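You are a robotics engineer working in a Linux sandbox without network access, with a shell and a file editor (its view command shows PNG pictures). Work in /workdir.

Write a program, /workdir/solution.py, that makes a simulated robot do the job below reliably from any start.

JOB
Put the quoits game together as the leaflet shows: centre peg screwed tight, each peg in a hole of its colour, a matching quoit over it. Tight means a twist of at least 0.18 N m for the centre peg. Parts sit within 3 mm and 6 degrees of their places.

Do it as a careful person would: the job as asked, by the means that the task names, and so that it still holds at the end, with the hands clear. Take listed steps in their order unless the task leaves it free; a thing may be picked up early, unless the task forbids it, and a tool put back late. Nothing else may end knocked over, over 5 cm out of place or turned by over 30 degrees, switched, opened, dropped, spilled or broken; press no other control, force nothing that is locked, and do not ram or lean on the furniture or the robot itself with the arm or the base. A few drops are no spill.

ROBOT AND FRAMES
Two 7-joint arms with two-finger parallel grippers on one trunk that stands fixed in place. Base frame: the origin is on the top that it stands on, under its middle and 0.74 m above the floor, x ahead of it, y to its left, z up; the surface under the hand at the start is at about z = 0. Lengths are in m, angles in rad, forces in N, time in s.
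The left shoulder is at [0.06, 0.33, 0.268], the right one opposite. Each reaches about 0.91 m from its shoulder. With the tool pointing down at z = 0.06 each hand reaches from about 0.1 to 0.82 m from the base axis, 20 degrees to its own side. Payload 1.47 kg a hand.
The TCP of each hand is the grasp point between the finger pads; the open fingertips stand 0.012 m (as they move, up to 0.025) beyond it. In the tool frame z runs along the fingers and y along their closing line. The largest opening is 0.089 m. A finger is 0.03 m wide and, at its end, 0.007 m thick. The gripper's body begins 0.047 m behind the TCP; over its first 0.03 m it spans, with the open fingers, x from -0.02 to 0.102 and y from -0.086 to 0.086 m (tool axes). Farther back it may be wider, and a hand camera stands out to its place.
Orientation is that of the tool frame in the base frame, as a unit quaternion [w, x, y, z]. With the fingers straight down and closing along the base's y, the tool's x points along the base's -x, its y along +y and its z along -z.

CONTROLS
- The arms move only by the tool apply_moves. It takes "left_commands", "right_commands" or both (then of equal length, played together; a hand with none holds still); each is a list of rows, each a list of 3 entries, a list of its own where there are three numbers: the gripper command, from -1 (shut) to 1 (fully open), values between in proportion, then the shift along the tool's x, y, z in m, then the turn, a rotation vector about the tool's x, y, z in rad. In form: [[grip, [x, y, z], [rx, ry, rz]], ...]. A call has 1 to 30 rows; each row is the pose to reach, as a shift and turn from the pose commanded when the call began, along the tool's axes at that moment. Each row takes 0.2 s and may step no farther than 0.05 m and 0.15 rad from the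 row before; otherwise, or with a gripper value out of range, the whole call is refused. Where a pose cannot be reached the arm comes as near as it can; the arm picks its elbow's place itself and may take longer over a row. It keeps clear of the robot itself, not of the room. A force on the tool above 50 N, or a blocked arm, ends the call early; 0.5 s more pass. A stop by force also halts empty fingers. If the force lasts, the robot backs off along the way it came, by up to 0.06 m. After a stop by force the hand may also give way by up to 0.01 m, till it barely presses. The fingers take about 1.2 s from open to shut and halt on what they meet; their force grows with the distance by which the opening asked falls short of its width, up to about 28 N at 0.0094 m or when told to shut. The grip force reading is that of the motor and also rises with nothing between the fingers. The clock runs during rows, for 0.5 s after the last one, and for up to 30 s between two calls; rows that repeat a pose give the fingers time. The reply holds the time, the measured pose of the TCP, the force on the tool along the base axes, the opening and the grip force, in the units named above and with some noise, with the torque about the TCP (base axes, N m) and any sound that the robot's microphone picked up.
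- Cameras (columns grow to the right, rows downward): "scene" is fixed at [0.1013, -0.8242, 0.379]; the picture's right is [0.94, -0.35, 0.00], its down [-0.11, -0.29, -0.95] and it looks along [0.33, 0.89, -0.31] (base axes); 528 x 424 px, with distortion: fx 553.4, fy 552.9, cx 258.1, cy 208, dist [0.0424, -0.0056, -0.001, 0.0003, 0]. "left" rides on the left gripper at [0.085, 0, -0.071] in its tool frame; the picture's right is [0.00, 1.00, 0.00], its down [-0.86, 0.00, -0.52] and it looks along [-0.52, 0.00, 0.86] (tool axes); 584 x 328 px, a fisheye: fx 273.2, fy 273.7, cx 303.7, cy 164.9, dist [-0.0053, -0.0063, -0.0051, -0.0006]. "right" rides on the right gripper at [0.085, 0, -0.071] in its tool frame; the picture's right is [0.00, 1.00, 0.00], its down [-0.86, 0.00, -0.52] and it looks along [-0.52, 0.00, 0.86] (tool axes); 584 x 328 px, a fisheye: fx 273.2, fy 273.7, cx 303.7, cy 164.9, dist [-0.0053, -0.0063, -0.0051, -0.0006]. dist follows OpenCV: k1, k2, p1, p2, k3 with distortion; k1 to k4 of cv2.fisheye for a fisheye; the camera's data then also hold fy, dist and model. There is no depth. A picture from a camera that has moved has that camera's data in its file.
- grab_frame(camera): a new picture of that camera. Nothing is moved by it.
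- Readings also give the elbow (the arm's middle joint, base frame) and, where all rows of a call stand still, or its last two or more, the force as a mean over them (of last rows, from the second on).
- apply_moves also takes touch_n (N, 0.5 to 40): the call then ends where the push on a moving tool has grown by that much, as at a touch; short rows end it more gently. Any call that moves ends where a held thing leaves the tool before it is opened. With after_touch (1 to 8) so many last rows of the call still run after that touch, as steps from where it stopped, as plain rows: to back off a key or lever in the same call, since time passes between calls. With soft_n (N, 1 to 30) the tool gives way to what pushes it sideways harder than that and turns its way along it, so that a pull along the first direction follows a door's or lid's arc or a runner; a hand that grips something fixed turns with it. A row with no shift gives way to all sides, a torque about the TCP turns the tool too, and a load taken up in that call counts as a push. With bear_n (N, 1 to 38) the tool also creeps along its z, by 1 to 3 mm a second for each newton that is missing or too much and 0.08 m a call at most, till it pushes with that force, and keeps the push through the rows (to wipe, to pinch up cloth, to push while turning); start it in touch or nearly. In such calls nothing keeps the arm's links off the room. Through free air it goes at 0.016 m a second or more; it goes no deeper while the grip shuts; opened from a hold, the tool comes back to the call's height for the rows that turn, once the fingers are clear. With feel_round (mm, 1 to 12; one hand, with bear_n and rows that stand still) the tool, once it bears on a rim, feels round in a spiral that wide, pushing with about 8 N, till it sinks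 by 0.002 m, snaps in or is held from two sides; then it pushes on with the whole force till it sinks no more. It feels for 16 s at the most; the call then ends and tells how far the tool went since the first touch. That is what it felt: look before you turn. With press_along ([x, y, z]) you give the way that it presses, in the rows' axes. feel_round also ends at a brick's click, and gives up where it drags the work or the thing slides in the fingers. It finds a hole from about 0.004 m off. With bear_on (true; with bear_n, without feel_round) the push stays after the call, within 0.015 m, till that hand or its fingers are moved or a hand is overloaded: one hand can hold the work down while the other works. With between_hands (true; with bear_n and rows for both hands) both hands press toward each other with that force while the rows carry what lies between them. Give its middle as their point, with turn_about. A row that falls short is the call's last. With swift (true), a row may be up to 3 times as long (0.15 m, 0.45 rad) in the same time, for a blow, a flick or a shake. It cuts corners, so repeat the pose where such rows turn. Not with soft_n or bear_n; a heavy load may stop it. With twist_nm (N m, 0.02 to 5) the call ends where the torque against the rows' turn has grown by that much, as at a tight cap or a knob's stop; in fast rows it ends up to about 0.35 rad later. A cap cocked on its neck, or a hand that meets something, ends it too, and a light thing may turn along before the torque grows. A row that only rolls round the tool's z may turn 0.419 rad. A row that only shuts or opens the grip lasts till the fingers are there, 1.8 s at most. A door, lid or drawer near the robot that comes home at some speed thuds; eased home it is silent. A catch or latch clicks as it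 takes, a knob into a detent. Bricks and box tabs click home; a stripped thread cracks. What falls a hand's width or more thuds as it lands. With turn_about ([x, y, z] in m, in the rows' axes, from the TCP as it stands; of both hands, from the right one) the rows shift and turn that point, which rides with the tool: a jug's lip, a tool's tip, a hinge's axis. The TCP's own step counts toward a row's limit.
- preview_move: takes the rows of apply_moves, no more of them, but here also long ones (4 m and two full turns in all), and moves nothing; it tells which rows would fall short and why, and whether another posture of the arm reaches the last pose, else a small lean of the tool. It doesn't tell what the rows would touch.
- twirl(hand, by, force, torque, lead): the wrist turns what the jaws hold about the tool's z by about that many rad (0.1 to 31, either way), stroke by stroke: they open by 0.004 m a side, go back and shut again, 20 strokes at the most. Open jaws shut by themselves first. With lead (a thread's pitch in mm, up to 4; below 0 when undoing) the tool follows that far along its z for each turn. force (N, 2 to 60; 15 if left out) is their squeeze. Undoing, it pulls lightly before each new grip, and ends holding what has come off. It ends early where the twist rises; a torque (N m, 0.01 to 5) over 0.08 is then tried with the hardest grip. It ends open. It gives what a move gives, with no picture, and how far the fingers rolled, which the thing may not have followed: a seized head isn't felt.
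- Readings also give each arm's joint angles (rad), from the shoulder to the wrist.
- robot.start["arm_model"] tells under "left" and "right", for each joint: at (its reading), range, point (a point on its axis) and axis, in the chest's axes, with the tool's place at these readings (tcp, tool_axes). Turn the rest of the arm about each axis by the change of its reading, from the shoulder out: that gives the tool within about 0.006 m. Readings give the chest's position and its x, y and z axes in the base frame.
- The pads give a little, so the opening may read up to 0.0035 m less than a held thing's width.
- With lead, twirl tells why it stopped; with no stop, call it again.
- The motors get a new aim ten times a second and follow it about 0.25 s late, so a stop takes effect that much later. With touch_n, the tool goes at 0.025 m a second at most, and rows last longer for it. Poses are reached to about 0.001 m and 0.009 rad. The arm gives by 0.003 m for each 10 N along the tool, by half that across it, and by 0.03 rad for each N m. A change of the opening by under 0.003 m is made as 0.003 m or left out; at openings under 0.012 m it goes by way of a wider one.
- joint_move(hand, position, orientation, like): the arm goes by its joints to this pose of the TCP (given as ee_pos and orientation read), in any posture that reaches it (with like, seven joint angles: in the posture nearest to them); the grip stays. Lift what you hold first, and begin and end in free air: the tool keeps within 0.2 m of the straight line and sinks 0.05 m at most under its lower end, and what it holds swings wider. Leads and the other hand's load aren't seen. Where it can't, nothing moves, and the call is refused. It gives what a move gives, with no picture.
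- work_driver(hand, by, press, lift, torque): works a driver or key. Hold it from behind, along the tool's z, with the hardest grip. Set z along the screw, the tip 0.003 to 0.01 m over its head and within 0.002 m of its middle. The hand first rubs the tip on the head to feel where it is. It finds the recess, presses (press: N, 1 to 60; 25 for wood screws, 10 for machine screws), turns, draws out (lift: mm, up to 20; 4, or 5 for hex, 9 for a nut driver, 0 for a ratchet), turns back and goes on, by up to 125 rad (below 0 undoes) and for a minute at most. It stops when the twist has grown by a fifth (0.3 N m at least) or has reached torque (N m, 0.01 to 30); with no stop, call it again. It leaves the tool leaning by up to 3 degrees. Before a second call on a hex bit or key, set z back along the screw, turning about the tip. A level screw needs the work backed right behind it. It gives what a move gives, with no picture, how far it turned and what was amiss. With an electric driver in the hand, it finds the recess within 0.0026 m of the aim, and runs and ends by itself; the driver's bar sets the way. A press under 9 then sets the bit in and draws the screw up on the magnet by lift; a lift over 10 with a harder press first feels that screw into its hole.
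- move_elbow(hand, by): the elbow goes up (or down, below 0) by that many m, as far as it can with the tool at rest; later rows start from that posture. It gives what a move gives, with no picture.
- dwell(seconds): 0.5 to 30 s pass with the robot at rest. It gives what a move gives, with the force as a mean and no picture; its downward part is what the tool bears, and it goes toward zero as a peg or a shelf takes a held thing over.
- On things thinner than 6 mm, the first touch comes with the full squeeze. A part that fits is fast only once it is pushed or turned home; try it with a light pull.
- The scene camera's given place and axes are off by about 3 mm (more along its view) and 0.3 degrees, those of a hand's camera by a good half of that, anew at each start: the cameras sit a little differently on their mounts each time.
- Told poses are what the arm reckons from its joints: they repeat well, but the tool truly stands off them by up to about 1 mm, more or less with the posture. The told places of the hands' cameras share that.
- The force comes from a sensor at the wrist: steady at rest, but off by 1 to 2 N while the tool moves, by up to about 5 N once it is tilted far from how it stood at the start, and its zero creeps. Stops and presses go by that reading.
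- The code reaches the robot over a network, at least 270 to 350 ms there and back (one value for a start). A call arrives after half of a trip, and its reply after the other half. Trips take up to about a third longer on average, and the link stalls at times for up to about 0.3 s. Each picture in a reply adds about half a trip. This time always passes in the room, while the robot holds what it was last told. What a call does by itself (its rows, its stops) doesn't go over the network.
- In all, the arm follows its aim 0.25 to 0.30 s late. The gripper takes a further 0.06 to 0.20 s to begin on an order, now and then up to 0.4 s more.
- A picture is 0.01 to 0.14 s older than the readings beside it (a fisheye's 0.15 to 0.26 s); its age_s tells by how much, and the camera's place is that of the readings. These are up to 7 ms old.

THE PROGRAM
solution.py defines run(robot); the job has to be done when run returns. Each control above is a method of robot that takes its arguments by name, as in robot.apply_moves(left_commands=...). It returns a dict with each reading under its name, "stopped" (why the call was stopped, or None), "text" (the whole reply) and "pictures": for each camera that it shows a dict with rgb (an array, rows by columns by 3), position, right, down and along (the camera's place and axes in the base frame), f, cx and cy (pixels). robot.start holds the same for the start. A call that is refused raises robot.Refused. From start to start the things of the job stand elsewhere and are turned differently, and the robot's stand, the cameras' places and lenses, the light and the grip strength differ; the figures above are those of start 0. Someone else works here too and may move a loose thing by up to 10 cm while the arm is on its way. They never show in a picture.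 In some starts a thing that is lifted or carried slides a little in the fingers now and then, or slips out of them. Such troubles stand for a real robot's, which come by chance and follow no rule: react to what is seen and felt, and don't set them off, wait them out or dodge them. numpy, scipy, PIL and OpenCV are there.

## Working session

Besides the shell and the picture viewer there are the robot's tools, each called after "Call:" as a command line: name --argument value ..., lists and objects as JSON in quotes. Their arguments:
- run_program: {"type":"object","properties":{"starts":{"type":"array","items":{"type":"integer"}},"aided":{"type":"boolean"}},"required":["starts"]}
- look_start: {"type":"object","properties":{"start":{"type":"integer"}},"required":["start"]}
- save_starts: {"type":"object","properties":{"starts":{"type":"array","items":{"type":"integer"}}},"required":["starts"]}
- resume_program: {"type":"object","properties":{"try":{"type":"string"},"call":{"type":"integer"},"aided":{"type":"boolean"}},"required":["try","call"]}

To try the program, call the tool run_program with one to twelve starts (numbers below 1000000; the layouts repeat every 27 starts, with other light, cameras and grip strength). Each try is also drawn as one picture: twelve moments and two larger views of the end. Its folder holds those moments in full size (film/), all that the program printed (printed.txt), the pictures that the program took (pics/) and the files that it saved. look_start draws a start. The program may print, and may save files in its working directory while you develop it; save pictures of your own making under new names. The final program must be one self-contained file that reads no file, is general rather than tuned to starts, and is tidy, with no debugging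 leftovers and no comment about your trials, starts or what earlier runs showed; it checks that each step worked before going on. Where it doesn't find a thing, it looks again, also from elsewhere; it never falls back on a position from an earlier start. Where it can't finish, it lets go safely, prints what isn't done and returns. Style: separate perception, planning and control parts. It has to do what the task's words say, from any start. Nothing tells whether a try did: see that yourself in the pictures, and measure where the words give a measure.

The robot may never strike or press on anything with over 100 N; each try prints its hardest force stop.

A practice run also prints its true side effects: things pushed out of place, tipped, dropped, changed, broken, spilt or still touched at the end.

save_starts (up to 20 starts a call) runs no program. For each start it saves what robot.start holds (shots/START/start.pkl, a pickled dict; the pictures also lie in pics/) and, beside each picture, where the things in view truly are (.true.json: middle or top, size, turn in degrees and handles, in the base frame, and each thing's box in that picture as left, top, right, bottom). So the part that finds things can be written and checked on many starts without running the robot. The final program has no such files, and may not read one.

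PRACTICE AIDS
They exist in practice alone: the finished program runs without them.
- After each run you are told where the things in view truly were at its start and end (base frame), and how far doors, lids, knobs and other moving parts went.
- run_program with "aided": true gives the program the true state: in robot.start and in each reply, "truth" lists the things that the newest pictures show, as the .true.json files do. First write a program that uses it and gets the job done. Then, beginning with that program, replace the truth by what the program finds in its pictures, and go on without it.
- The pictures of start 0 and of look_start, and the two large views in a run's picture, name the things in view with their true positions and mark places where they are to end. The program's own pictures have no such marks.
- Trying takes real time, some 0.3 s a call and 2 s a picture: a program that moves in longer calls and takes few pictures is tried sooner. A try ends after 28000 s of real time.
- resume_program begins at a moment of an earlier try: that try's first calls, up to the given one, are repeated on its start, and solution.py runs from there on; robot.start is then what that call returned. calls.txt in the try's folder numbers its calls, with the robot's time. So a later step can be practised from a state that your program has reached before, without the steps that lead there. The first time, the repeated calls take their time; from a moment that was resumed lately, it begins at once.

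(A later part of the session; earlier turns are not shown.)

View /workdir/tmp/a.jpg

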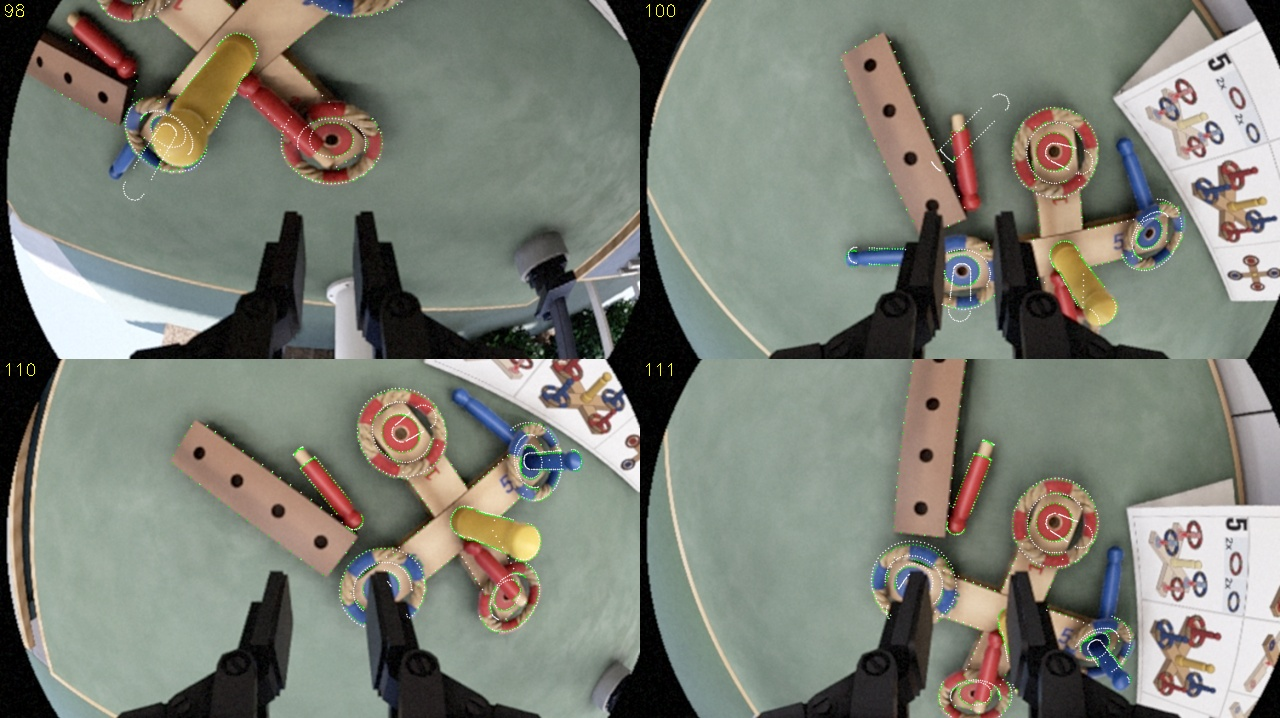

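```bash
cd /workdir; wc -l src/*.py; cat build.sh; cat src/00_head.py src/10_arm.py src/20_parts.py
```

```text
   104 src/00_head.py
   170 src/10_arm.py
   200 src/20_parts.py
   151 src/30_view.py
   170 src/40_search.py
   242 src/50_edges.py
   230 src/55_scene.py
   457 src/60_plan.py
   143 src/70_site.py
   132 src/80_body.py
   382 src/85_work.py
   212 src/90_job.py
  2593 total
#!/bin/bash
# concatenates the modules; "./build.sh dev" appends the practice harness
cd /workdir
python3 - "$@" <<'P'
import sys,glob
parts=[open(f).read().strip('\n') for f in sorted(glob.glob('src/[0-9]*.py'))]
text='\n\n\n'.join(parts)+'\n'
open('tmp/sol.py','w').write(text)
if len(sys.argv)>1:
    for extra in sys.argv[1:]:
        if extra!='final': text+='\n\n'+open(f'tmp/{extra}.py').read()
    open('solution.py','w').write(text)
P
"""Assembles the quoits game with two arms and their hand cameras.

The file has four parts:
  MODELS      sizes of the game's parts, and the arms' kinematics and shapes
  PERCEPTION  colours, search for the parts and the room, exact poses from edges
  PLANNING    clearances, postures, paths, grasps and the place to build on
  CONTROL     moves, checked steps and the order of the job

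Lengths are in m, angles in rad, forces in N. A pose is a 4 x 4 matrix, in the
base frame unless its name says otherwise.
"""
import copy
from contextlib import suppress
from dataclasses import dataclass, field, replace

import cv2
import numpy as np
from scipy import ndimage
from scipy.spatial.transform import Rotation

HANDS = ("left", "right")
UP = np.array([0.0, 0.0, 1.0])


class Trouble(Exception):
    """A step could not be done, or did not work."""


class NoWay(Trouble):
    """An arm has no free way to where it should go, or the robot refuses it."""


# =============================================================================
# MODELS
# =============================================================================

def wrap(angle, period=2 * np.pi):
    return (angle + period / 2) % period - period / 2


def unit(vector):
    return vector / (np.linalg.norm(vector, axis=-1, keepdims=True) + 1e-12)


def shift(x=0.0, y=0.0, z=0.0):
    pose = np.eye(4)
    pose[:3, 3] = x, y, z
    return pose


def turn(x=0.0, y=0.0, z=0.0):
    pose = np.eye(4)
    pose[:3, :3] = Rotation.from_rotvec([x, y, z]).as_matrix()
    return pose


def flat_pose(x, y, yaw=0.0, z=0.0):
    return shift(x, y, z) @ turn(z=yaw)


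def inverse(pose):
    return np.linalg.inv(pose)


def carry(pose, points):
    """Points given in a pose's frame, in the frame that the pose is given in."""
    return np.asarray(points, float) @ pose[:3, :3].T + pose[:3, 3]


def rotvec(pose):
    return Rotation.from_matrix(pose[..., :3, :3]).as_rotvec()


def heading(pose):
    return np.arctan2(pose[1, 0], pose[0, 0])


def lean(pose):
    """Angle between a pose's z and the vertical."""
    return np.arccos(np.clip(pose[2, 2], -1, 1))


def apart(pose, other):
    """Distance between two poses, seen from above."""
    return np.hypot(*(pose[:2, 3] - other[:2, 3]))


def circle(radius, z=0.0, count=24, x=0.0):
    angles = np.arange(count) * 2 * np.pi / count
    return np.c_[x + radius * np.cos(angles), radius * np.sin(angles), np.full(count, z)]


def lattice(xs, ys, zs):
    return np.stack(np.meshgrid(xs, ys, zs, indexing="ij"), -1).reshape(-1, 3).astype(float)


def balls(points, radius):
    """Spheres as rows of x, y, z and radius."""
    points = np.atleast_2d(points)
    return np.c_[points, np.full(len(points), radius)]


def moved_balls(pose, spheres):
    return np.c_[carry(pose, spheres[:, :3]), spheres[:, 3]]
# ---- The robot --------------------------------------------------------------

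FULL_GAP = 0.0887
TOOL_DOWN = np.diag([1.0, -1.0, -1.0, 1.0])
EYE = np.array([0.085, 0.0, -0.071])  # the hand camera, in the tool frame
GAZE = np.array([-0.36, 0.0, 0.93])  # a way in which it sees past the fingertips
JOINT_AXES = np.array([[0, 0, 1], [0, 1, 0]] * 3 + [[0, 0, 1]], float)
# Capsules round the right arm's links (the left arm is its mirror image), with all joints
# at zero and seen from the shoulder: number of joints before the link, two ends, radius.
LINK_CAPSULES = (
    (0, (0, 0, -0.245), (0, 0, -0.12), 0.056),
    (1, (0, 0, -0.08), (0, 0, -0.04), 0.054),
    (1, (0, -0.015, 0), (0, 0.03, 0), 0.057),
    (2, (0, 0.08, -0.005), (0, 0.08, 0.12), 0.054),
    (2, (0, 0.04, 0.115), (0, 0, 0.115), 0.054),
    (2, (0, 0, 0.155), (0, 0, 0.195), 0.05),
    (3, (0.02, 0.015, 0.235), (0.0525, 0.035, 0.293), 0.047),
    (3, (0.0525, 0, 0.293), (0.0525, -0.035, 0.293), 0.047),
    (4, (0.0525, -0.068, 0.293), (-0.025, -0.068, 0.385), 0.046),
    (4, (-0.025, -0.01, 0.385), (-0.025, 0, 0.49), 0.045),
    (5, (-0.025, -0.015, 0.525), (-0.025, -0.06, 0.58), 0.038),
    (5, (-0.025, -0.055, 0.615), (-0.025, -0.05, 0.64), 0.042),
    (6, (-0.025, 0.022, 0.6355), (-0.065, 0, 0.6355), 0.046),
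    (6, (-0.101, 0, 0.63), (-0.101, 0, 0.72), 0.046),
)


def tool_down(yaw, pitch=0.0):
    """Fingers down with the camera toward `yaw`, then tilted so that the camera's side rises."""
    return turn(z=yaw) @ TOOL_DOWN @ turn(y=pitch)


def finger_reach(gap):
    """How far the fingertips stand beyond the TCP; the linkage lengthens as it shuts."""
    return np.sqrt(0.055 ** 2 - (0.0355 - (FULL_GAP - gap) / 2) ** 2) - 0.030


def hand_balls(gap):
    """Spheres round the gripper at this opening, in the tool frame."""
    pad, tip = gap / 2, finger_reach(gap)
    knuckle = np.array([0, pad + 0.012, tip - 0.042])
    joint = np.array([0, pad + 0.046, tip - 0.068])
    finger = np.vstack([
        balls(lattice([-0.012, -0.004, 0.004, 0.012], [pad + 0.0035], [tip - 0.004]), 0.0045),
        balls(lattice([-0.01, 0, 0.01], [pad + 0.006], [tip - 0.016, tip - 0.03]), 0.007),
        balls([knuckle, (knuckle + [0, 0.02, -0.055]) / 2], 0.013),
        balls(np.linspace(knuckle, joint, 4)[1:], 0.01),
        balls((joint + [0, 0.04, -0.1]) / 2, 0.012)])
    return np.vstack([
        finger, finger * [1, -1, 1, 1],
        balls(lattice([0], [-0.034, 0, 0.034], [-0.069]), 0.024),
        balls(lattice([0], [-0.02, 0.02], [-0.1, -0.14]), 0.04),
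        balls([-0.04, 0, -0.1], 0.026),
        balls([0.055, 0, -0.11], 0.024),
        balls([0.093, 0, -0.083], 0.03)])


class Arm:
    """Kinematics and shape of one arm; all methods work on stacks of postures."""

    def __init__(self, start, hand):
        model = start["arm_model"][hand]
        chest = np.eye(4)
        chest[:3, :3], chest[:3, 3] = np.transpose(start["chest axes"]), start["chest position"]
        self.limits = np.array(model["range"])
        points, axes, undo = [], [], chest
        for point, axis, angle in zip(model["point"], model["axis"], model["at"]):
            axis = unit(np.array(axis))
            points.append(carry(undo, point))
            axes.append(undo[:3, :3] @ axis)
            undo = undo @ shift(*point) @ turn(*(-angle * axis)) @ inverse(shift(*point))
        tool = shift(*model["tcp"])
        tool[:3, :3] = Rotation.from_matrix(np.transpose(model["tool_axes"])).as_matrix()
        self.points, self.axes, self.rest_tool = np.array(points), np.array(axes), undo @ tool
        self.signs = np.sign(np.sum(self.axes * JOINT_AXES, axis=1))
        self.shoulder = np.r_[self.points[0, :2], self.points[1, 2]]
        in_plane = np.array([1.0, 0.0, 1.0])
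        self.upper_arm = (self.points[3] - self.shoulder) * in_plane
        self.forearm = (self.points[5] - self.points[3]) * in_plane
        self.wrist_to_tcp = (self.rest_tool[:3, 3] - self.points[5]) * in_plane
        self.cross = np.array([np.cross(np.eye(3), axis) for axis in self.axes])
        links, spheres, mirror = [], [], [1, -np.sign(self.shoulder[1]), 1]
        for link, a, b, radius in LINK_CAPSULES:
            count = int(np.linalg.norm(np.subtract(a, b)) / 0.045) + 2
            links += [link] * count
            spheres.append(balls(np.linspace(a, b, count) * mirror + self.shoulder, radius))
        self.ball_link, self.link_balls = np.array(links), np.vstack(spheres)

    def frames(self, postures):
        """Motion of the base and of each link away from the zero posture."""
        angles = np.atleast_2d(postures)[..., None, None]
        steps = np.zeros((len(angles), 7, 4, 4))
        steps[..., :3, :3] = np.eye(3) + np.sin(angles) * self.cross + (1 - np.cos(angles)) * (self.cross @ self.cross)
        steps[..., :3, 3] = self.points - (steps[..., :3, :3] @ self.points[..., None])[..., 0]
        steps[..., 3, 3] = 1
        frames = np.tile(np.eye(4), (len(angles), 8, 1, 1))
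        for joint in range(7):
            frames[:, joint + 1] = frames[:, joint] @ steps[:, joint]
        return frames

    def tool(self, postures):
        return self.frames(postures)[:, 7] @ self.rest_tool

    def spheres(self, postures, tool_balls):
        """Centres and radii of the links' spheres, followed by those that ride on the tool."""
        frames = self.frames(postures)
        links, tool = frames[:, self.ball_link], frames[:, 7] @ self.rest_tool
        on_links = (links[..., :3, :3] @ self.link_balls[:, :3, None])[..., 0] + links[..., :3, 3]
        on_tool = tool_balls[:, :3] @ tool[:, :3, :3].transpose(0, 2, 1) + tool[:, None, :3, 3]
        return np.concatenate([on_links, on_tool], axis=1), np.r_[self.link_balls[:, 3], tool_balls[:, 3]]

    def follow(self, postures, targets, rounds=12):
        """Postures at the target poses with the least joint motion, and what is still missing."""
        postures = np.array(np.atleast_2d(postures), float)
        for _ in range(rounds):
            frames = self.frames(postures)
            tool = frames[:, 7] @ self.rest_tool
            error = np.hstack([targets[..., :3, 3] - tool[:, :3, 3],
                               0.3 * rotvec(targets[..., :3, :3] @ tool[:, :3, :3].transpose(0, 2, 1))])
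            if np.abs(error).max() < 2e-4:
                break
            axes = (frames[:, :7, :3, :3] @ self.axes[..., None])[..., 0]
            points = (frames[:, :7, :3, :3] @ self.points[..., None])[..., 0] + frames[:, :7, :3, 3]
            jacobian = np.concatenate([np.cross(axes, tool[:, None, :3, 3] - points), 0.3 * axes], axis=2)
            normal = jacobian.transpose(0, 2, 1) @ jacobian + 1e-4 * np.eye(6)
            step = (jacobian @ np.linalg.solve(normal, error[..., None]))[..., 0]
            postures += step * np.minimum(1, 0.25 / (np.abs(step).max(axis=1, keepdims=True) + 1e-9))
        return postures, np.linalg.norm(error, axis=1)

    def _reach_wrist(self, poses, twist, roll):
        """Joints 1, 2 and 4 for given joints 3 and 7, and by how much the wrist's axes then fail to meet."""
        axes = poses[..., :3, :3] @ self.rest_tool[:3, :3].T
        cos, sin = np.cos(roll)[..., None], np.sin(roll)[..., None]
        x6, y6 = axes[..., 0] * cos - axes[..., 1] * sin, axes[..., 0] * sin + axes[..., 1] * cos
        wrist = poses[..., :3, 3] - self.shoulder - x6 * self.wrist_to_tcp[0] - axes[..., 2] * self.wrist_to_tcp[2]
        (ux, _, uz), (fx, _, fz) = self.upper_arm, self.forearm
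        upper, fore = np.hypot(ux, uz), np.hypot(fx, fz)
        bend = (np.sum(wrist ** 2, axis=-1) - upper ** 2 - fore ** 2) / (2 * upper * fore)
        q4 = np.arccos(np.clip(bend, -1, 1)) + np.arctan2(ux, uz) - np.arctan2(fx, fz)
        out, high = ux + fx * np.cos(q4) + fz * np.sin(q4), uz - fx * np.sin(q4) + fz * np.cos(q4)
        span = np.hypot(out * np.cos(twist), high)
        polar = np.arccos(np.clip(wrist[..., 2] / span, -1, 1))
        q2 = polar - np.arctan2(out * np.cos(twist), high)
        q1 = np.arctan2(wrist[..., 1], wrist[..., 0]) - np.arctan2(out * np.sin(twist), span * np.sin(polar))
        x, y, z = np.sin(q4) * np.cos(twist), np.sin(q4) * np.sin(twist), np.cos(q4)
        x, z = x * np.cos(q2) + z * np.sin(q2), z * np.cos(q2) - x * np.sin(q2)
        z5 = np.stack([x * np.cos(q1) - y * np.sin(q1), x * np.sin(q1) + y * np.cos(q1), z], axis=-1)
        return q1, q2, q4, np.sum(z5 * y6, axis=-1)

    def postures(self, poses, twists=(0.0,)):
        """Elbow-up postures that reach the poses, and for each the index of its pose."""
        poses, twists, rolls = np.asarray(poses), np.asarray(twists), np.linspace(-np.pi, np.pi, 37)
        miss = self._reach_wrist(poses[:, None, None], twists[None, :, None], rolls[None, None, :])[3]
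        index, which, cell = np.nonzero(miss[..., :-1] * miss[..., 1:] < 0)
        if not len(index):
            return np.zeros((0, 7)), index
        before, after = miss[index, which, cell], miss[index, which, cell + 1]
        roll = rolls[cell] + (rolls[1] - rolls[0]) * before / (before - after)
        q1, q2, q4, _ = self._reach_wrist(poses[index], twists[which], roll)
        found = np.c_[wrap(q1), q2, twists[which], q4, 0 * q1, 0 * q1, roll]
        rest = (self.frames(found * self.signs)[:, 4, :3, :3].transpose(0, 2, 1) @ poses[index, :3, :3]
                @ self.rest_tool[:3, :3].T @ Rotation.from_euler("z", -roll[:, None]).as_matrix())
        found[:, 4], found[:, 5] = np.arctan2(-rest[:, 0, 1], rest[:, 1, 1]), np.arctan2(-rest[:, 2, 0], rest[:, 2, 2])
        found *= self.signs
        near = np.linalg.norm(self.tool(found)[:, :3, 3] - poses[index, :3, 3], axis=1) < 0.01
        good = near & self.within_limits(found)
        return found[good], index[good]

    def within_limits(self, postures, margin=0.1):
        return np.all((postures > self.limits[:, 0] + margin) & (postures < self.limits[:, 1] - margin), axis=-1)
# ---- The game ---------------------------------------------------------------
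# A bar's, a quoit's and the holder's frame lies in the middle of its underside, x along
# its length. A peg's frame lies in its lower end, z toward its head.

BAR = (0.270, 0.045, 0.020)
HOLE_OFFSET, DISC_RADIUS = 0.108, 0.0188
STUD_TOP, STUD_HOLE_RADIUS = 0.032, 0.0045
NOTCH_PLAY = 0.03  # how far the crossed bars can turn against each other
HOLDER, HOLDER_HOLES = (0.200, 0.050, 0.022), (-0.075, -0.025, 0.025, 0.075)
LEAFLET = (0.420, 0.193, 0.265)
QUOIT_RADIUS, QUOIT_TUBE, ROPE_RADIUS = 0.0357, 0.007, 0.0067
QUOIT_GIVE = 0.0043  # the share by which a quoit flattens for each newton of grip
PEG_LENGTH, PEG_RADIUS, TENON_LENGTH, TENON_RADIUS = 0.096, 0.009, 0.015, 0.006
CENTRE_LENGTH, CENTRE_RADIUS, COLLAR_LENGTH, COLLAR_RADIUS = 0.117, 0.013, 0.018, 0.015
PEG_FOOT = HOLDER[2] - TENON_LENGTH


@dataclass
class Solid:
    """A box, or a cylinder about its z, with rounded edges."""
    pose: np.ndarray
    half: tuple
    rounding: float = 0.0
    cylinder: bool = False

    def distance(self, points):
        local = np.abs((points - self.pose[:3, 3]) @ self.pose[:3, :3])
        if self.cylinder:
            local[..., 0], local[..., 1] = np.hypot(local[..., 0], local[..., 1]), 0
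        beyond = np.maximum(local - self.half, 0)
        return np.sqrt(np.einsum("...i,...i", beyond, beyond)) - self.rounding


def block(pose, size):
    return Solid(pose @ shift(z=size[2] / 2), tuple(np.divide(size, 2)))


def post(pose, radius, length):
    return Solid(pose @ shift(z=length / 2), (radius, radius, length / 2), cylinder=True)


@dataclass(eq=False)
class Part:
    kind: str  # "bar", "quoit", "peg", "centre peg" or "holder"
    colour: str
    pose: np.ndarray = field(repr=False)

    @property
    def name(self):
        if self.kind == "bar":
            return "lower bar" if self.colour == "red" else "upper bar"
        return f"{self.colour} {self.kind}" if self.kind in ("quoit", "peg") else self.kind

    @property
    def is_rod(self):
        return self.kind in ("peg", "centre peg")

    @property
    def lying(self):
        return self.is_rod and lean(self.pose) > 0.8

    @property
    def rod(self):
        """Radius and length of a peg."""
        return (PEG_RADIUS, PEG_LENGTH) if self.kind == "peg" else (CENTRE_RADIUS, CENTRE_LENGTH)

    @property
    def middle(self):
        return carry(self.pose, [0, 0, self.rod[1] / 2 if self.is_rod else 0.01])

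    def at(self, pose):
        return Part(self.kind, self.colour, pose)

    def solids(self):
        if self.kind == "bar":
            stud = [post(self.pose, 0.004, STUD_TOP)] if self.colour == "red" else []
            return [block(self.pose, BAR)] + stud
        if self.kind == "holder":
            return [block(self.pose, HOLDER)]
        if self.kind == "quoit":
            return [Solid(self.pose @ shift(z=QUOIT_TUBE), (QUOIT_RADIUS, QUOIT_RADIUS, 0), QUOIT_TUBE, True)]
        return [post(self.pose, *self.rod)]

    def balls(self):
        """Spheres that fill the part, in its own frame."""
        if self.kind == "bar":
            return balls(lattice(np.linspace(-0.126, 0.126, 11), [-0.013, 0.013], [0.01]), 0.01)
        if self.kind == "holder":
            return balls(lattice(np.linspace(-0.09, 0.09, 9), [-0.015, 0.015], [0.011]), 0.011)
        if self.kind == "quoit":
            return balls(circle(QUOIT_RADIUS, QUOIT_TUBE, 24), QUOIT_TUBE)
        radius, length = self.rod
        return balls(lattice([0], [0], np.linspace(radius, length - radius, 9)), radius)

    def placed_balls(self):
        return moved_balls(self.pose, self.balls())


def on_the_cross(part):
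    """Whether this is a quoit that lies on the bars, not on the table."""
    return part.kind == "quoit" and part.pose[2, 3] > 0.01


def lying_pose(part, x=0.0, y=0.0, yaw=0.0):
    """A peg on the table with its middle at x, y and its head toward `yaw`."""
    radius, length = part.rod
    sag = (COLLAR_RADIUS - CENTRE_RADIUS) / 0.09 if part.kind == "centre peg" else 0.0
    return flat_pose(x, y, yaw, radius + sag * length / 2) @ turn(y=np.pi / 2 + sag) @ shift(z=-length / 2)


def nearest_same(part, goal, pose):
    """The pose that looks like `goal` and takes the least turning from `pose`."""
    relative = inverse(goal) @ pose
    yaw = np.arctan2(relative[1, 0] - relative[0, 1], relative[0, 0] + relative[1, 1])
    return goal @ turn(z=yaw - wrap(yaw, np.pi) if part.kind == "bar" else yaw)


@dataclass(eq=False)
class Seat:
    """A place for a part: on a bar, with which it moves, or on the table."""
    name: str
    local: np.ndarray = field(repr=False)
    bar: Part = None
    part: Part = None
    refits: int = 0

    @property
    def pose(self):
        return self.local if self.bar is None else self.bar.pose @ self.local


def seats_of(lower, upper):
    """The seats of the game, in the leaflet's order."""
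    ends = [(bar, side) for bar in (lower, upper) for side in (1, -1)]
    return ([Seat("lower bar", np.eye(4), lower), Seat("upper bar", turn(z=np.pi / 2), lower),
             Seat("centre peg", shift(z=BAR[2]), lower)]
            + [Seat(f"{bar.colour} peg", shift(side * HOLE_OFFSET, 0, BAR[2] - TENON_LENGTH), bar) for bar, side in ends]
            + [Seat(f"{bar.colour} quoit", shift(side * HOLE_OFFSET, 0, BAR[2]), bar) for bar, side in ends])


def game_parts():
    """All parts of the game, in the order of the seats."""
    kinds = [("bar", "red"), ("bar", "blue"), ("centre peg", "yellow")]
    kinds += [(kind, colour) for kind in ("peg", "quoit") for colour in ("red", "red", "blue", "blue")]
    return [Part(kind, colour, shift(z=PEG_FOOT if kind == "peg" else 0.0)) for kind, colour in kinds]


def finished_game(site):
    """All parts of the game in their places, with the lower bar at this pose."""
    parts = game_parts()
    parts[0].pose = site
    for part, seat in zip(parts, seats_of(*parts[:2])):
        part.pose = seat.pose
    return parts


def mast_balls():
    return np.vstack([balls([0, 0, 0.02], 0.055), balls(lattice([-0.09, -0.05, 0, 0.05], [0], [0.09]), 0.035),
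                      balls(np.linspace([-0.015, 0, 0.1], [-0.19, 0, 1.0], 30), 0.025)])


def mast_solids():
    slope = -0.2
    return [post(shift(), 0.052, 0.045), post(shift(-0.02), 0.04, 0.09),
            block(shift(-0.0175, 0, 0.08), (0.19, 0.06, 0.035)),
            post(shift(-0.015, 0, 0.1) @ turn(y=slope), 0.022, 0.45),
            post(shift(-0.015, 0, 0.1) @ turn(y=slope) @ shift(z=0.42), 0.03, 0.45),
            block(shift(-0.17, 0, 0.88), (0.24, 0.26, 0.25))]


def foot_solids(arm):
    """An arm's flange and its cable plugs."""
    x, y, _ = arm.shoulder
    return [post(shift(x, y), 0.065, 0.012), block(shift(x - 0.07, y), (0.06, 0.05, 0.06))]


@dataclass
class Room:
    """The table, whose frame has its y toward the wall, and the leaflet, which faces away from its y."""
    table: np.ndarray
    half_size: np.ndarray
    leaflet: np.ndarray

    def solids(self):
        width, depth, height = LEAFLET
        face = self.leaflet @ shift(z=height / 2) @ turn(x=np.arctan2(height, depth))
        return [block(self.table @ shift(0, self.half_size[1] + 0.26, -0.5), (6.0, 0.5, 3.0)),
                Solid(face, (width / 2, np.hypot(depth, height) / 2, 0.002), 0.012),
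                block(self.leaflet @ shift(y=depth / 4), (width + 0.02, depth / 2, height / 2)),
                block(self.leaflet, (width + 0.02, depth, 0.005))]

    def inset(self, points):
        """How far points lie inside the table's edge."""
        local = carry(inverse(self.table), points)[..., :2]
        return np.min(self.half_size - np.abs(local), axis=-1)

    def openness(self, points, inset=0.02):
        """How far points lie off the leaflet and within an inset from the table's edge, seen from above."""
        local = np.abs(carry(inverse(self.leaflet), points))[..., :2]
        return np.minimum(self.inset(points) - inset, np.max(local - np.divide(LEAFLET[:2], 2), axis=-1))
```

```bash
cd /workdir; cat src/30_view.py src/40_search.py
```

```text
# =============================================================================
# PERCEPTION
# =============================================================================

# ---- Pictures ---------------------------------------------------------------

COLOURS = ("red", "blue", "yellow", "wood", "brown", "mat", "pale")


def ramp(value, low, high):
    return np.clip((value - low) / (high - low), 0, 1)


def colour_shares(rgb):
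    """How much each pixel has of each of COLOURS. The green mat serves as the white balance."""
    log = np.log(cv2.GaussianBlur(rgb.astype(np.float32), (0, 0), 0.6) + 8)
    red, blue, light = log[..., 0] - log[..., 1], log[..., 2] - log[..., 1], log.mean(axis=-1)
    green = (red + blue < -0.15) & (red < 0.08) & (blue < 0.1) & (blue > -0.6) & (light > 3.6)
    mat = [np.median(c[green]) for c in (red, blue, light)] if green.mean() > 0.03 else (-0.08, -0.18, 4.7)
    red, blue, light = red - mat[0], blue - mat[1], light - mat[2]
    lit = ramp(light, -2.2, -1.7)
    is_red = ramp(red + np.minimum(blue, 0), 0.55, 0.8)
    is_blue = ramp(blue - 0.5 * np.maximum(red, 0), 0.28, 0.48) * lit
    is_yellow = ramp(-blue - red, -0.02, 0.1) * ramp(-blue, 0.2, 0.3)
    is_wood = ramp(red - blue, 0.12, 0.22) * ramp(red, 0.09, 0.16) * (1 - is_red) * (1 - is_yellow)
    is_brown = is_wood * ramp(red, 0.3, 0.42) * ramp(-light, -0.1, 0.15)
    is_mat = (1 - ramp(np.hypot(red, blue), 0.08, 0.15)) * lit * ramp(-light, -0.6, -0.4)
    is_pale = (1 - ramp(np.hypot(red - 0.12, blue - 0.16), 0.1, 0.2)) * ramp(light, -0.3, 0.1)
    return np.stack([is_red, is_blue, is_yellow, is_wood, is_brown, is_mat, is_pale], axis=-1).astype(np.float32)


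def pixels_at(image, uv):
    """Bilinear samples of an image at any array of pixel positions."""
    flat = uv.reshape(-1, 2).astype(np.float32)
    padded = np.resize(flat, (-(-len(flat) // 1024), 1024, 2))
    image = image.reshape(image.shape[:2] + (-1,))
    values = [cv2.remap(image[..., k:k + 4], padded, None, cv2.INTER_LINEAR).reshape(padded.size // 2, -1)
              for k in range(0, image.shape[2], 4)]
    return np.hstack(values)[:len(flat)].reshape(uv.shape[:-1] + (-1,))


class View:
    """A picture with its camera. `mount` corrects the camera's given pose."""

    def __init__(self, picture, mount=np.eye(4)):
        self.rgb = np.asarray(picture["rgb"], np.float32)
        self.given = shift(*picture["position"])
        axes = np.transpose([picture["right"], picture["down"], picture["along"]])
        self.given[:3, :3] = Rotation.from_matrix(axes).as_matrix()
        self.pose = self.given @ mount
        self.focal = np.array([picture["f"], picture.get("fy", picture["f"])])
        self.centre = np.array([picture["cx"], picture["cy"]])
        self.fisheye = picture.get("model") == "fisheye"
        self.dist = list(picture.get("dist", [0.0] * 5))
        self.shares = colour_shares(self.rgb)
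        rows, columns = np.indices(self.rgb.shape[:2])
        self.offsets = (np.stack([columns, rows], axis=-1) - self.centre) / self.focal
        self.usable = (np.linalg.norm(self.offsets, axis=-1) < 1.0).astype(np.float32)
        self.usable[[0, -1]] = self.usable[:, [0, -1]] = 0

    @property
    def eye(self):
        return self.pose[:3, 3]

    def project(self, points, pose=None):
        pose = self.pose if pose is None else pose
        x, y, z = np.moveaxis((points - pose[:3, 3]) @ pose[:3, :3], -1, 0)
        if self.fisheye:
            k1, k2, k3, k4 = self.dist
            radius = np.hypot(x, y) + 1e-9
            angle = np.minimum(np.arctan2(radius, z), 1.4)
            a2 = angle * angle
            scale = angle * (1 + a2 * (k1 + a2 * (k2 + a2 * (k3 + a2 * k4)))) / radius
            u, v = x * scale, y * scale
        else:
            k1, k2, p1, p2, k3 = self.dist
            z = np.maximum(z, 1e-6)
            x, y = np.clip(x / z, -1.2, 1.2), np.clip(y / z, -1.2, 1.2)
            r2 = x * x + y * y
            scale = 1 + r2 * (k1 + r2 * (k2 + r2 * k3))
            u, v = x * scale + 2 * p1 * x * y + p2 * (r2 + 2 * x * x), y * scale + p1 * (r2 + 2 * y * y) + 2 * p2 * x * y
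        return np.stack([u, v], axis=-1) * self.focal + self.centre

    def hide(self, spheres):
        """Marks the pixels that these spheres cover as unusable."""
        centres, radii = spheres[:, :3], spheres[:, 3]
        offsets = self.offsets[1::3, 1::3]
        size = np.linalg.norm(offsets, axis=-1, keepdims=True)
        angle = size if self.fisheye else np.arctan(size)
        rays = np.concatenate([unit(offsets) * np.sin(angle), np.cos(angle)], axis=-1) @ self.pose[:3, :3].T
        distance = np.linalg.norm(centres - self.eye, axis=1)
        seen = distance > 1.6 * radii
        covered = (rays @ unit(centres[seen] - self.eye).T > np.sqrt(1 - (radii[seen] / distance[seen]) ** 2)).any(axis=-1)
        self.usable = self.usable * (1 - cv2.resize(covered.astype(np.float32), self.usable.shape[::-1]))

    def without(self, parts):
        """The same view with the pixels of these parts left out."""
        view = copy.copy(self)
        if parts:
            view.hide(np.vstack([part.placed_balls() for part in parts]) + [0, 0, 0, 0.003])
        return view

    def sees(self, points):
        return pixels_at(self.usable, self.project(points))[..., 0] > 0.5

    def sample(self, points):
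        """Colour shares at points, and a weight that grows with the picture's detail there."""
        uv = self.project(points)
        distance = np.linalg.norm(points - self.eye, axis=-1)
        detail = (self.eye[2] / distance ** 3) ** 1.5 * (1.0 if self.fisheye else 2.0)
        return pixels_at(self.shares, uv), detail * (pixels_at(self.usable, uv)[..., 0] > 0.5)


def blend(views, points):
    """Weighted mean of what several views show at points, and the summed weight."""
    total, weight = 0.0, 0.0
    for view in views:
        shares, detail = view.sample(points)
        total, weight = total + shares * detail[..., None], weight + detail
    return total / (weight[..., None] + 1e-9), weight


class ColourMap:
    """What several views show on a few level sheets over a square of the table."""
    HEIGHTS = np.array([0.0, 0.01, 0.02, 0.04, 0.065, 0.09, 0.12, 0.15])

    def __init__(self, views, centre, half_size, cell):
        self.views, self.cell = views, cell
        self.xs, self.ys = (np.arange(c - half_size, c + half_size, cell) for c in centre[:2])
        self.sheets = {}

    def sheet(self, index):
        if index not in self.sheets:
            points = lattice(self.xs, self.ys, [self.HEIGHTS[index]]).reshape(len(self.xs), len(self.ys), 3)
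            shares, weight = blend(self.views, points)
            self.sheets[index] = np.dstack([shares, weight]).astype(np.float32)
        return self.sheets[index]

    def sample(self, points):
        level = np.searchsorted((self.HEIGHTS[1:] + self.HEIGHTS[:-1]) / 2, points[..., 2])
        uv = (points[..., [1, 0]] - [self.ys[0], self.xs[0]]) / self.cell
        values = np.zeros(points.shape[:-1] + (len(COLOURS) + 1,), np.float32)
        for index in np.unique(level):
            values[level == index] = pixels_at(self.sheet(index), uv[level == index])
        return values[..., :-1], values[..., -1]

    def places(self, colour, height, least=0.35):
        """Where a sheet shows a colour."""
        sheet = self.sheet(int(np.argmin(np.abs(self.HEIGHTS - height))))
        i, j = np.nonzero(sheet[..., COLOURS.index(colour)] > least)
        return np.c_[self.xs[i], self.ys[j]]
# ---- Search for parts -------------------------------------------------------

@dataclass
class Patch:
    """Points on or round a part, and the colours that they have to show (or, below zero, must not)."""
    points: np.ndarray
    colours: dict
    floor: float = 0.0  # the score when the colours are wrong
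    unseen: float = 0.0  # the score when the patch is hidden

    def score(self, source, poses):
        shares, weight = source.sample(self.points @ poses[:, :3, :3].transpose(0, 2, 1) + poses[:, None, :3, 3])
        gains = np.array([self.colours.get(colour, 0.0) for colour in COLOURS], np.float32)
        seen = weight > 0.05
        mean = np.sum(shares @ gains * seen, axis=1) / np.maximum(seen.sum(axis=1), 1) + (gains.min() < 0)
        return np.where(seen.mean(axis=1) > 0.4, self.floor + (1 - self.floor) * np.clip(mean, 0, 1), self.unseen)


def patches_of(part):
    """What a part looks like where it lies or stands on its own."""
    own, other = {part.colour: 1.0}, {part.colour: -1.0}
    if part.kind == "bar":
        discs = [circle(0.0135, BAR[2], 8, side * HOLE_OFFSET) for side in (1, -1)]
        top = lattice([-0.085, -0.065, -0.04, 0.04, 0.065, 0.085], [-0.016, 0.016], [BAR[2]])
        ends = lattice([-0.15, 0.15], [-0.012, 0.012], [BAR[2]])
        own = {part.colour: 1.5}
        return [Patch(np.vstack(discs), own), Patch(discs[0], own, unseen=0.8), Patch(discs[1], own, unseen=0.8),
                Patch(top, {"wood": 1.0}), Patch(top * [1, 2.2, 1], {"wood": -1.0}, 0.3, 0.8), Patch(ends, {"wood": -1.0}, 0.5, 0.9)]
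    if part.kind == "holder":
        top = lattice(np.linspace(-0.092, 0.092, 9), [-0.017, 0.017], [HOLDER[2]])
        ends = lattice([-0.112, 0.112], [-0.012, 0.012], [HOLDER[2]])
        return [Patch(top, {"brown": 1.0, "red": 0.6, "blue": 0.6}), Patch(top, {"brown": 2.0}),
                Patch(lattice(HOLDER_HOLES, [0], ColourMap.HEIGHTS[3:6]), {"red": 1.3, "blue": 1.3}, 0.3, 0.3),
                Patch(top * [1, 2.2, 1], {"brown": -1.0}, 0.3, 0.8), Patch(ends, {"brown": -1.0}, 0.5, 0.8)]
    if part.kind == "quoit":
        ring = circle(QUOIT_RADIUS, 0.01)
        return [Patch(ring, {part.colour: 2.5}), Patch(ring, {part.colour: 1.0, "wood": 1.0}),
                Patch(circle(0.017, 0.01, 8), {"mat": -1.0 if on_the_cross(part) else 1.0}, 0.3, 0.6),
                Patch(circle(0.051, 0.01, 12), other, 0.3, 0.8)]
    radius, length = part.rod
    if part.lying:
        start = 0.022 if part.kind == "peg" else 0.006
        shaft = lattice([0], [-0.4 * radius, 0.4 * radius], np.linspace(start, length - 0.007, 8))
        foot = {"wood": 1.0} if part.kind == "peg" else own
        return [Patch(shaft, own), Patch(shaft[[0, 7, 8, 15]], own), Patch(lattice([0], [0], [0.005, 0.009]), foot, 0.4),
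                Patch(shaft * [1, 4.6, 1], {"mat": 1.0}, 0.1, 0.6), Patch(lattice([0], [0], [-0.008, length + 0.01]), other, 0.3, 0.7)]
    heights = ColourMap.HEIGHTS - (part.pose[2, 3] if part.kind == "peg" else 0.0)
    on = [Patch(circle(0.5 * radius, z, 4), own) for z in heights[3:6]]
    above = heights[6 if part.kind == "peg" else 7]
    return on + [Patch(circle(radius + 0.009, heights[4], 8), other, 0.3), Patch(circle(0.002, above, 3), other, 0.5, 0.8)]


def likeness(source, part, poses):
    """From 0 to 1: how well the part, at each of the poses, explains what a view or a colour map shows."""
    scores, alive = np.ones(len(poses)), np.arange(len(poses))
    for patch in patches_of(part):
        if len(alive):
            scores[alive] *= patch.score(source, poses[alive])
            alive = alive[scores[alive] > 0.03]
    return scores


def flat_poses(places, yaws, local=np.eye(4)):
    """`local` turned by each of the yaws and moved to each of the places."""
    poses = np.tile([turn(z=yaw) @ local for yaw in yaws], (len(places), 1, 1, 1))
    poses[..., :2, 3] += np.asarray(places)[:, None, :2]
    return poses.reshape(-1, 4, 4)


def search(colour_map, room, part, least):
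    """The places on the table at which the map shows a part like this one, as (score, part)."""
    if part.kind == "bar":
        height, turns, local = BAR[2], 60, shift(-HOLE_OFFSET, 0.0135)
    elif part.kind == "holder":
        height, turns, local = HOLDER[2], 36, shift(y=0.017)
    elif part.kind == "quoit":
        height, turns, local = part.pose[2, 3] + 0.007, 12, shift(QUOIT_RADIUS, 0, part.pose[2, 3])
    elif part.lying:
        height, turns, local = 0.01, 24, lying_pose(part)
    else:
        height, turns, local = 0.065, 1, shift(z=part.pose[2, 3])
    places = colour_map.places(part.colour, height)
    places = places[room.openness(places @ np.eye(2, 3)) > 0]
    if turns > 1 and len(places):
        places = places[np.unique(np.round(places / 0.006), axis=0, return_index=True)[1]]
    if not len(places):
        return []
    poses = flat_poses(places, np.arange(turns) * 2 * np.pi / turns, local)
    scores = likeness(colour_map, part, poses)
    middles = poses[:, :2, :3] @ carry(inverse(part.pose), part.middle) + poses[:, :2, 3]
    found = []
    while scores.max() > least / 2 and len(found) < 8:
        best = np.argmax(scores)
        found.append(sharpen(colour_map, part.at(poses[best]), turning=turns > 12))
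        scores[np.linalg.norm(middles - middles[best], axis=1) < (0.025 if turns == 1 else 0.06)] = 0
    return [item for item in found if item[0] > least]


def sharpen(source, part, turning):
    """Moves a part to the middle of the nearby poses that fit best."""
    for step in (0.003, 0.0015):
        moves = lattice(step * np.arange(-2, 3), step * np.arange(-2, 3), 8 * step * np.arange(-2, 3) if turning else [0])
        centred = shift(*-part.middle[:2]) @ part.pose
        poses = np.array([flat_pose(*move) @ centred for move in moves + [*part.middle[:2], 0]])
        scores = likeness(source, part, poses)
        move = np.average(moves, axis=0, weights=(scores / (scores.max() + 1e-9)) ** 8 + 1e-12)
        part = part.at(flat_pose(*(move + [*part.middle[:2], 0])) @ centred)
    return scores.max(), part


# ---- Search for the table and the leaflet -----------------------------------

def find_table(colour_map):
    """Pose and half size of the rectangle round the mat on which the robot stands."""
    sheet = colour_map.sheet(0)
    mat = ndimage.binary_opening(sheet[..., COLOURS.index("mat")] > 0.6, iterations=3)
    labels, count = ndimage.label(mat)
    places = lattice(colour_map.xs, colour_map.ys, [0]).reshape(*mat.shape, 3)
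    close = np.linalg.norm(places - [0.2, 0, 0], axis=-1) < 0.4
    if not (mat & close).any():
        raise Trouble("the table is not in view")
    mat = labels == np.argmax(np.bincount(labels[mat & close], minlength=count + 1))
    rim = places[ndimage.binary_dilation(mat, iterations=5) & (sheet[..., COLOURS.index("wood")] > 0.4)]

    def straightness(yaw):
        cells = np.round((carry(turn(z=-yaw), rim)[:, :2] + 3) / (2 * colour_map.cell)).astype(int)
        return sum(np.sum(np.bincount(cells[:, axis]) ** 3.0) for axis in (0, 1))

    frame = turn(z=max(np.radians(np.arange(0, 90, 0.5)), key=straightness))
    low, high = np.percentile(carry(frame.T, places[mat])[:, :2], [0.2, 99.8], axis=0)
    return frame @ shift(*(low + high) / 2), (high - low) / 2


def leaflet_likeness(views, poses):
    """The leaflet's face is pale and hides the mat from every view; mat shows close round its foot."""
    width, depth, height = LEAFLET

    def on_face(xs, rises):
        return lattice(xs, [0], rises) @ [[1, 0, 0], [0, 1, 0], [0, depth, height]] - [0, depth / 2, 0]

    def most(points, colour):
        points = points @ poses[:, :3, :3].transpose(0, 2, 1) + poses[:, None, :3, 3]
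        samples = [view.sample(points) for view in views]
        return np.max([shares[..., COLOURS.index(colour)] * (weight > 0.1) for shares, weight in samples], axis=0).mean(axis=1)

    across, inner, outer = np.linspace(-0.2, 0.2, 7), width / 2 - 0.008, width / 2 + 0.012
    foot, sides = on_face(across, [0.025]), on_face([-inner, inner], [0.05, 0.15, 0.3])
    return ((1 - most(foot, "mat")) * most(foot, "pale") * (1 - most(sides, "mat")) * (0.3 + 0.7 * most(sides, "pale"))
            * most(lattice(across, [-depth / 2 - 0.012], [0]), "mat")
            * (0.3 + 0.7 * most(on_face([-outer, outer], [0.05, 0.15, 0.3]), "mat")))


def find_room(colour_map):
    """The leaflet stands with its back to the wall, along one of the table's sides."""
    table, half_size = find_table(colour_map)
    best = (0.0, None)
    for quarter in range(4):
        frame, half = table @ turn(z=quarter * np.pi / 2), np.roll(half_size, quarter)
        places = lattice(np.arange(0.15 - half[0], half[0] - 0.15, 0.02), half[1] - np.arange(0.06, 0.24, 0.012), [0])
        poses = frame @ flat_poses(places, np.radians([-8, -4, 0, 4, 8]))
        if len(poses):
            leaflet = poses[np.argmax(leaflet_likeness(colour_map.views, poses))]
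            steps = np.arange(-3, 4)
            poses = leaflet @ flat_poses(lattice(0.005 * steps, 0.003 * steps, [0]), 0.015 * steps)
            scores = leaflet_likeness(colour_map.views, poses)
            if scores.max() > best[0]:
                best = (scores.max(), Room(frame, half, poses[np.argmax(scores)]))
    if best[0] < 0.15:
        raise Trouble("the leaflet is not in view")
    return best[1]
```

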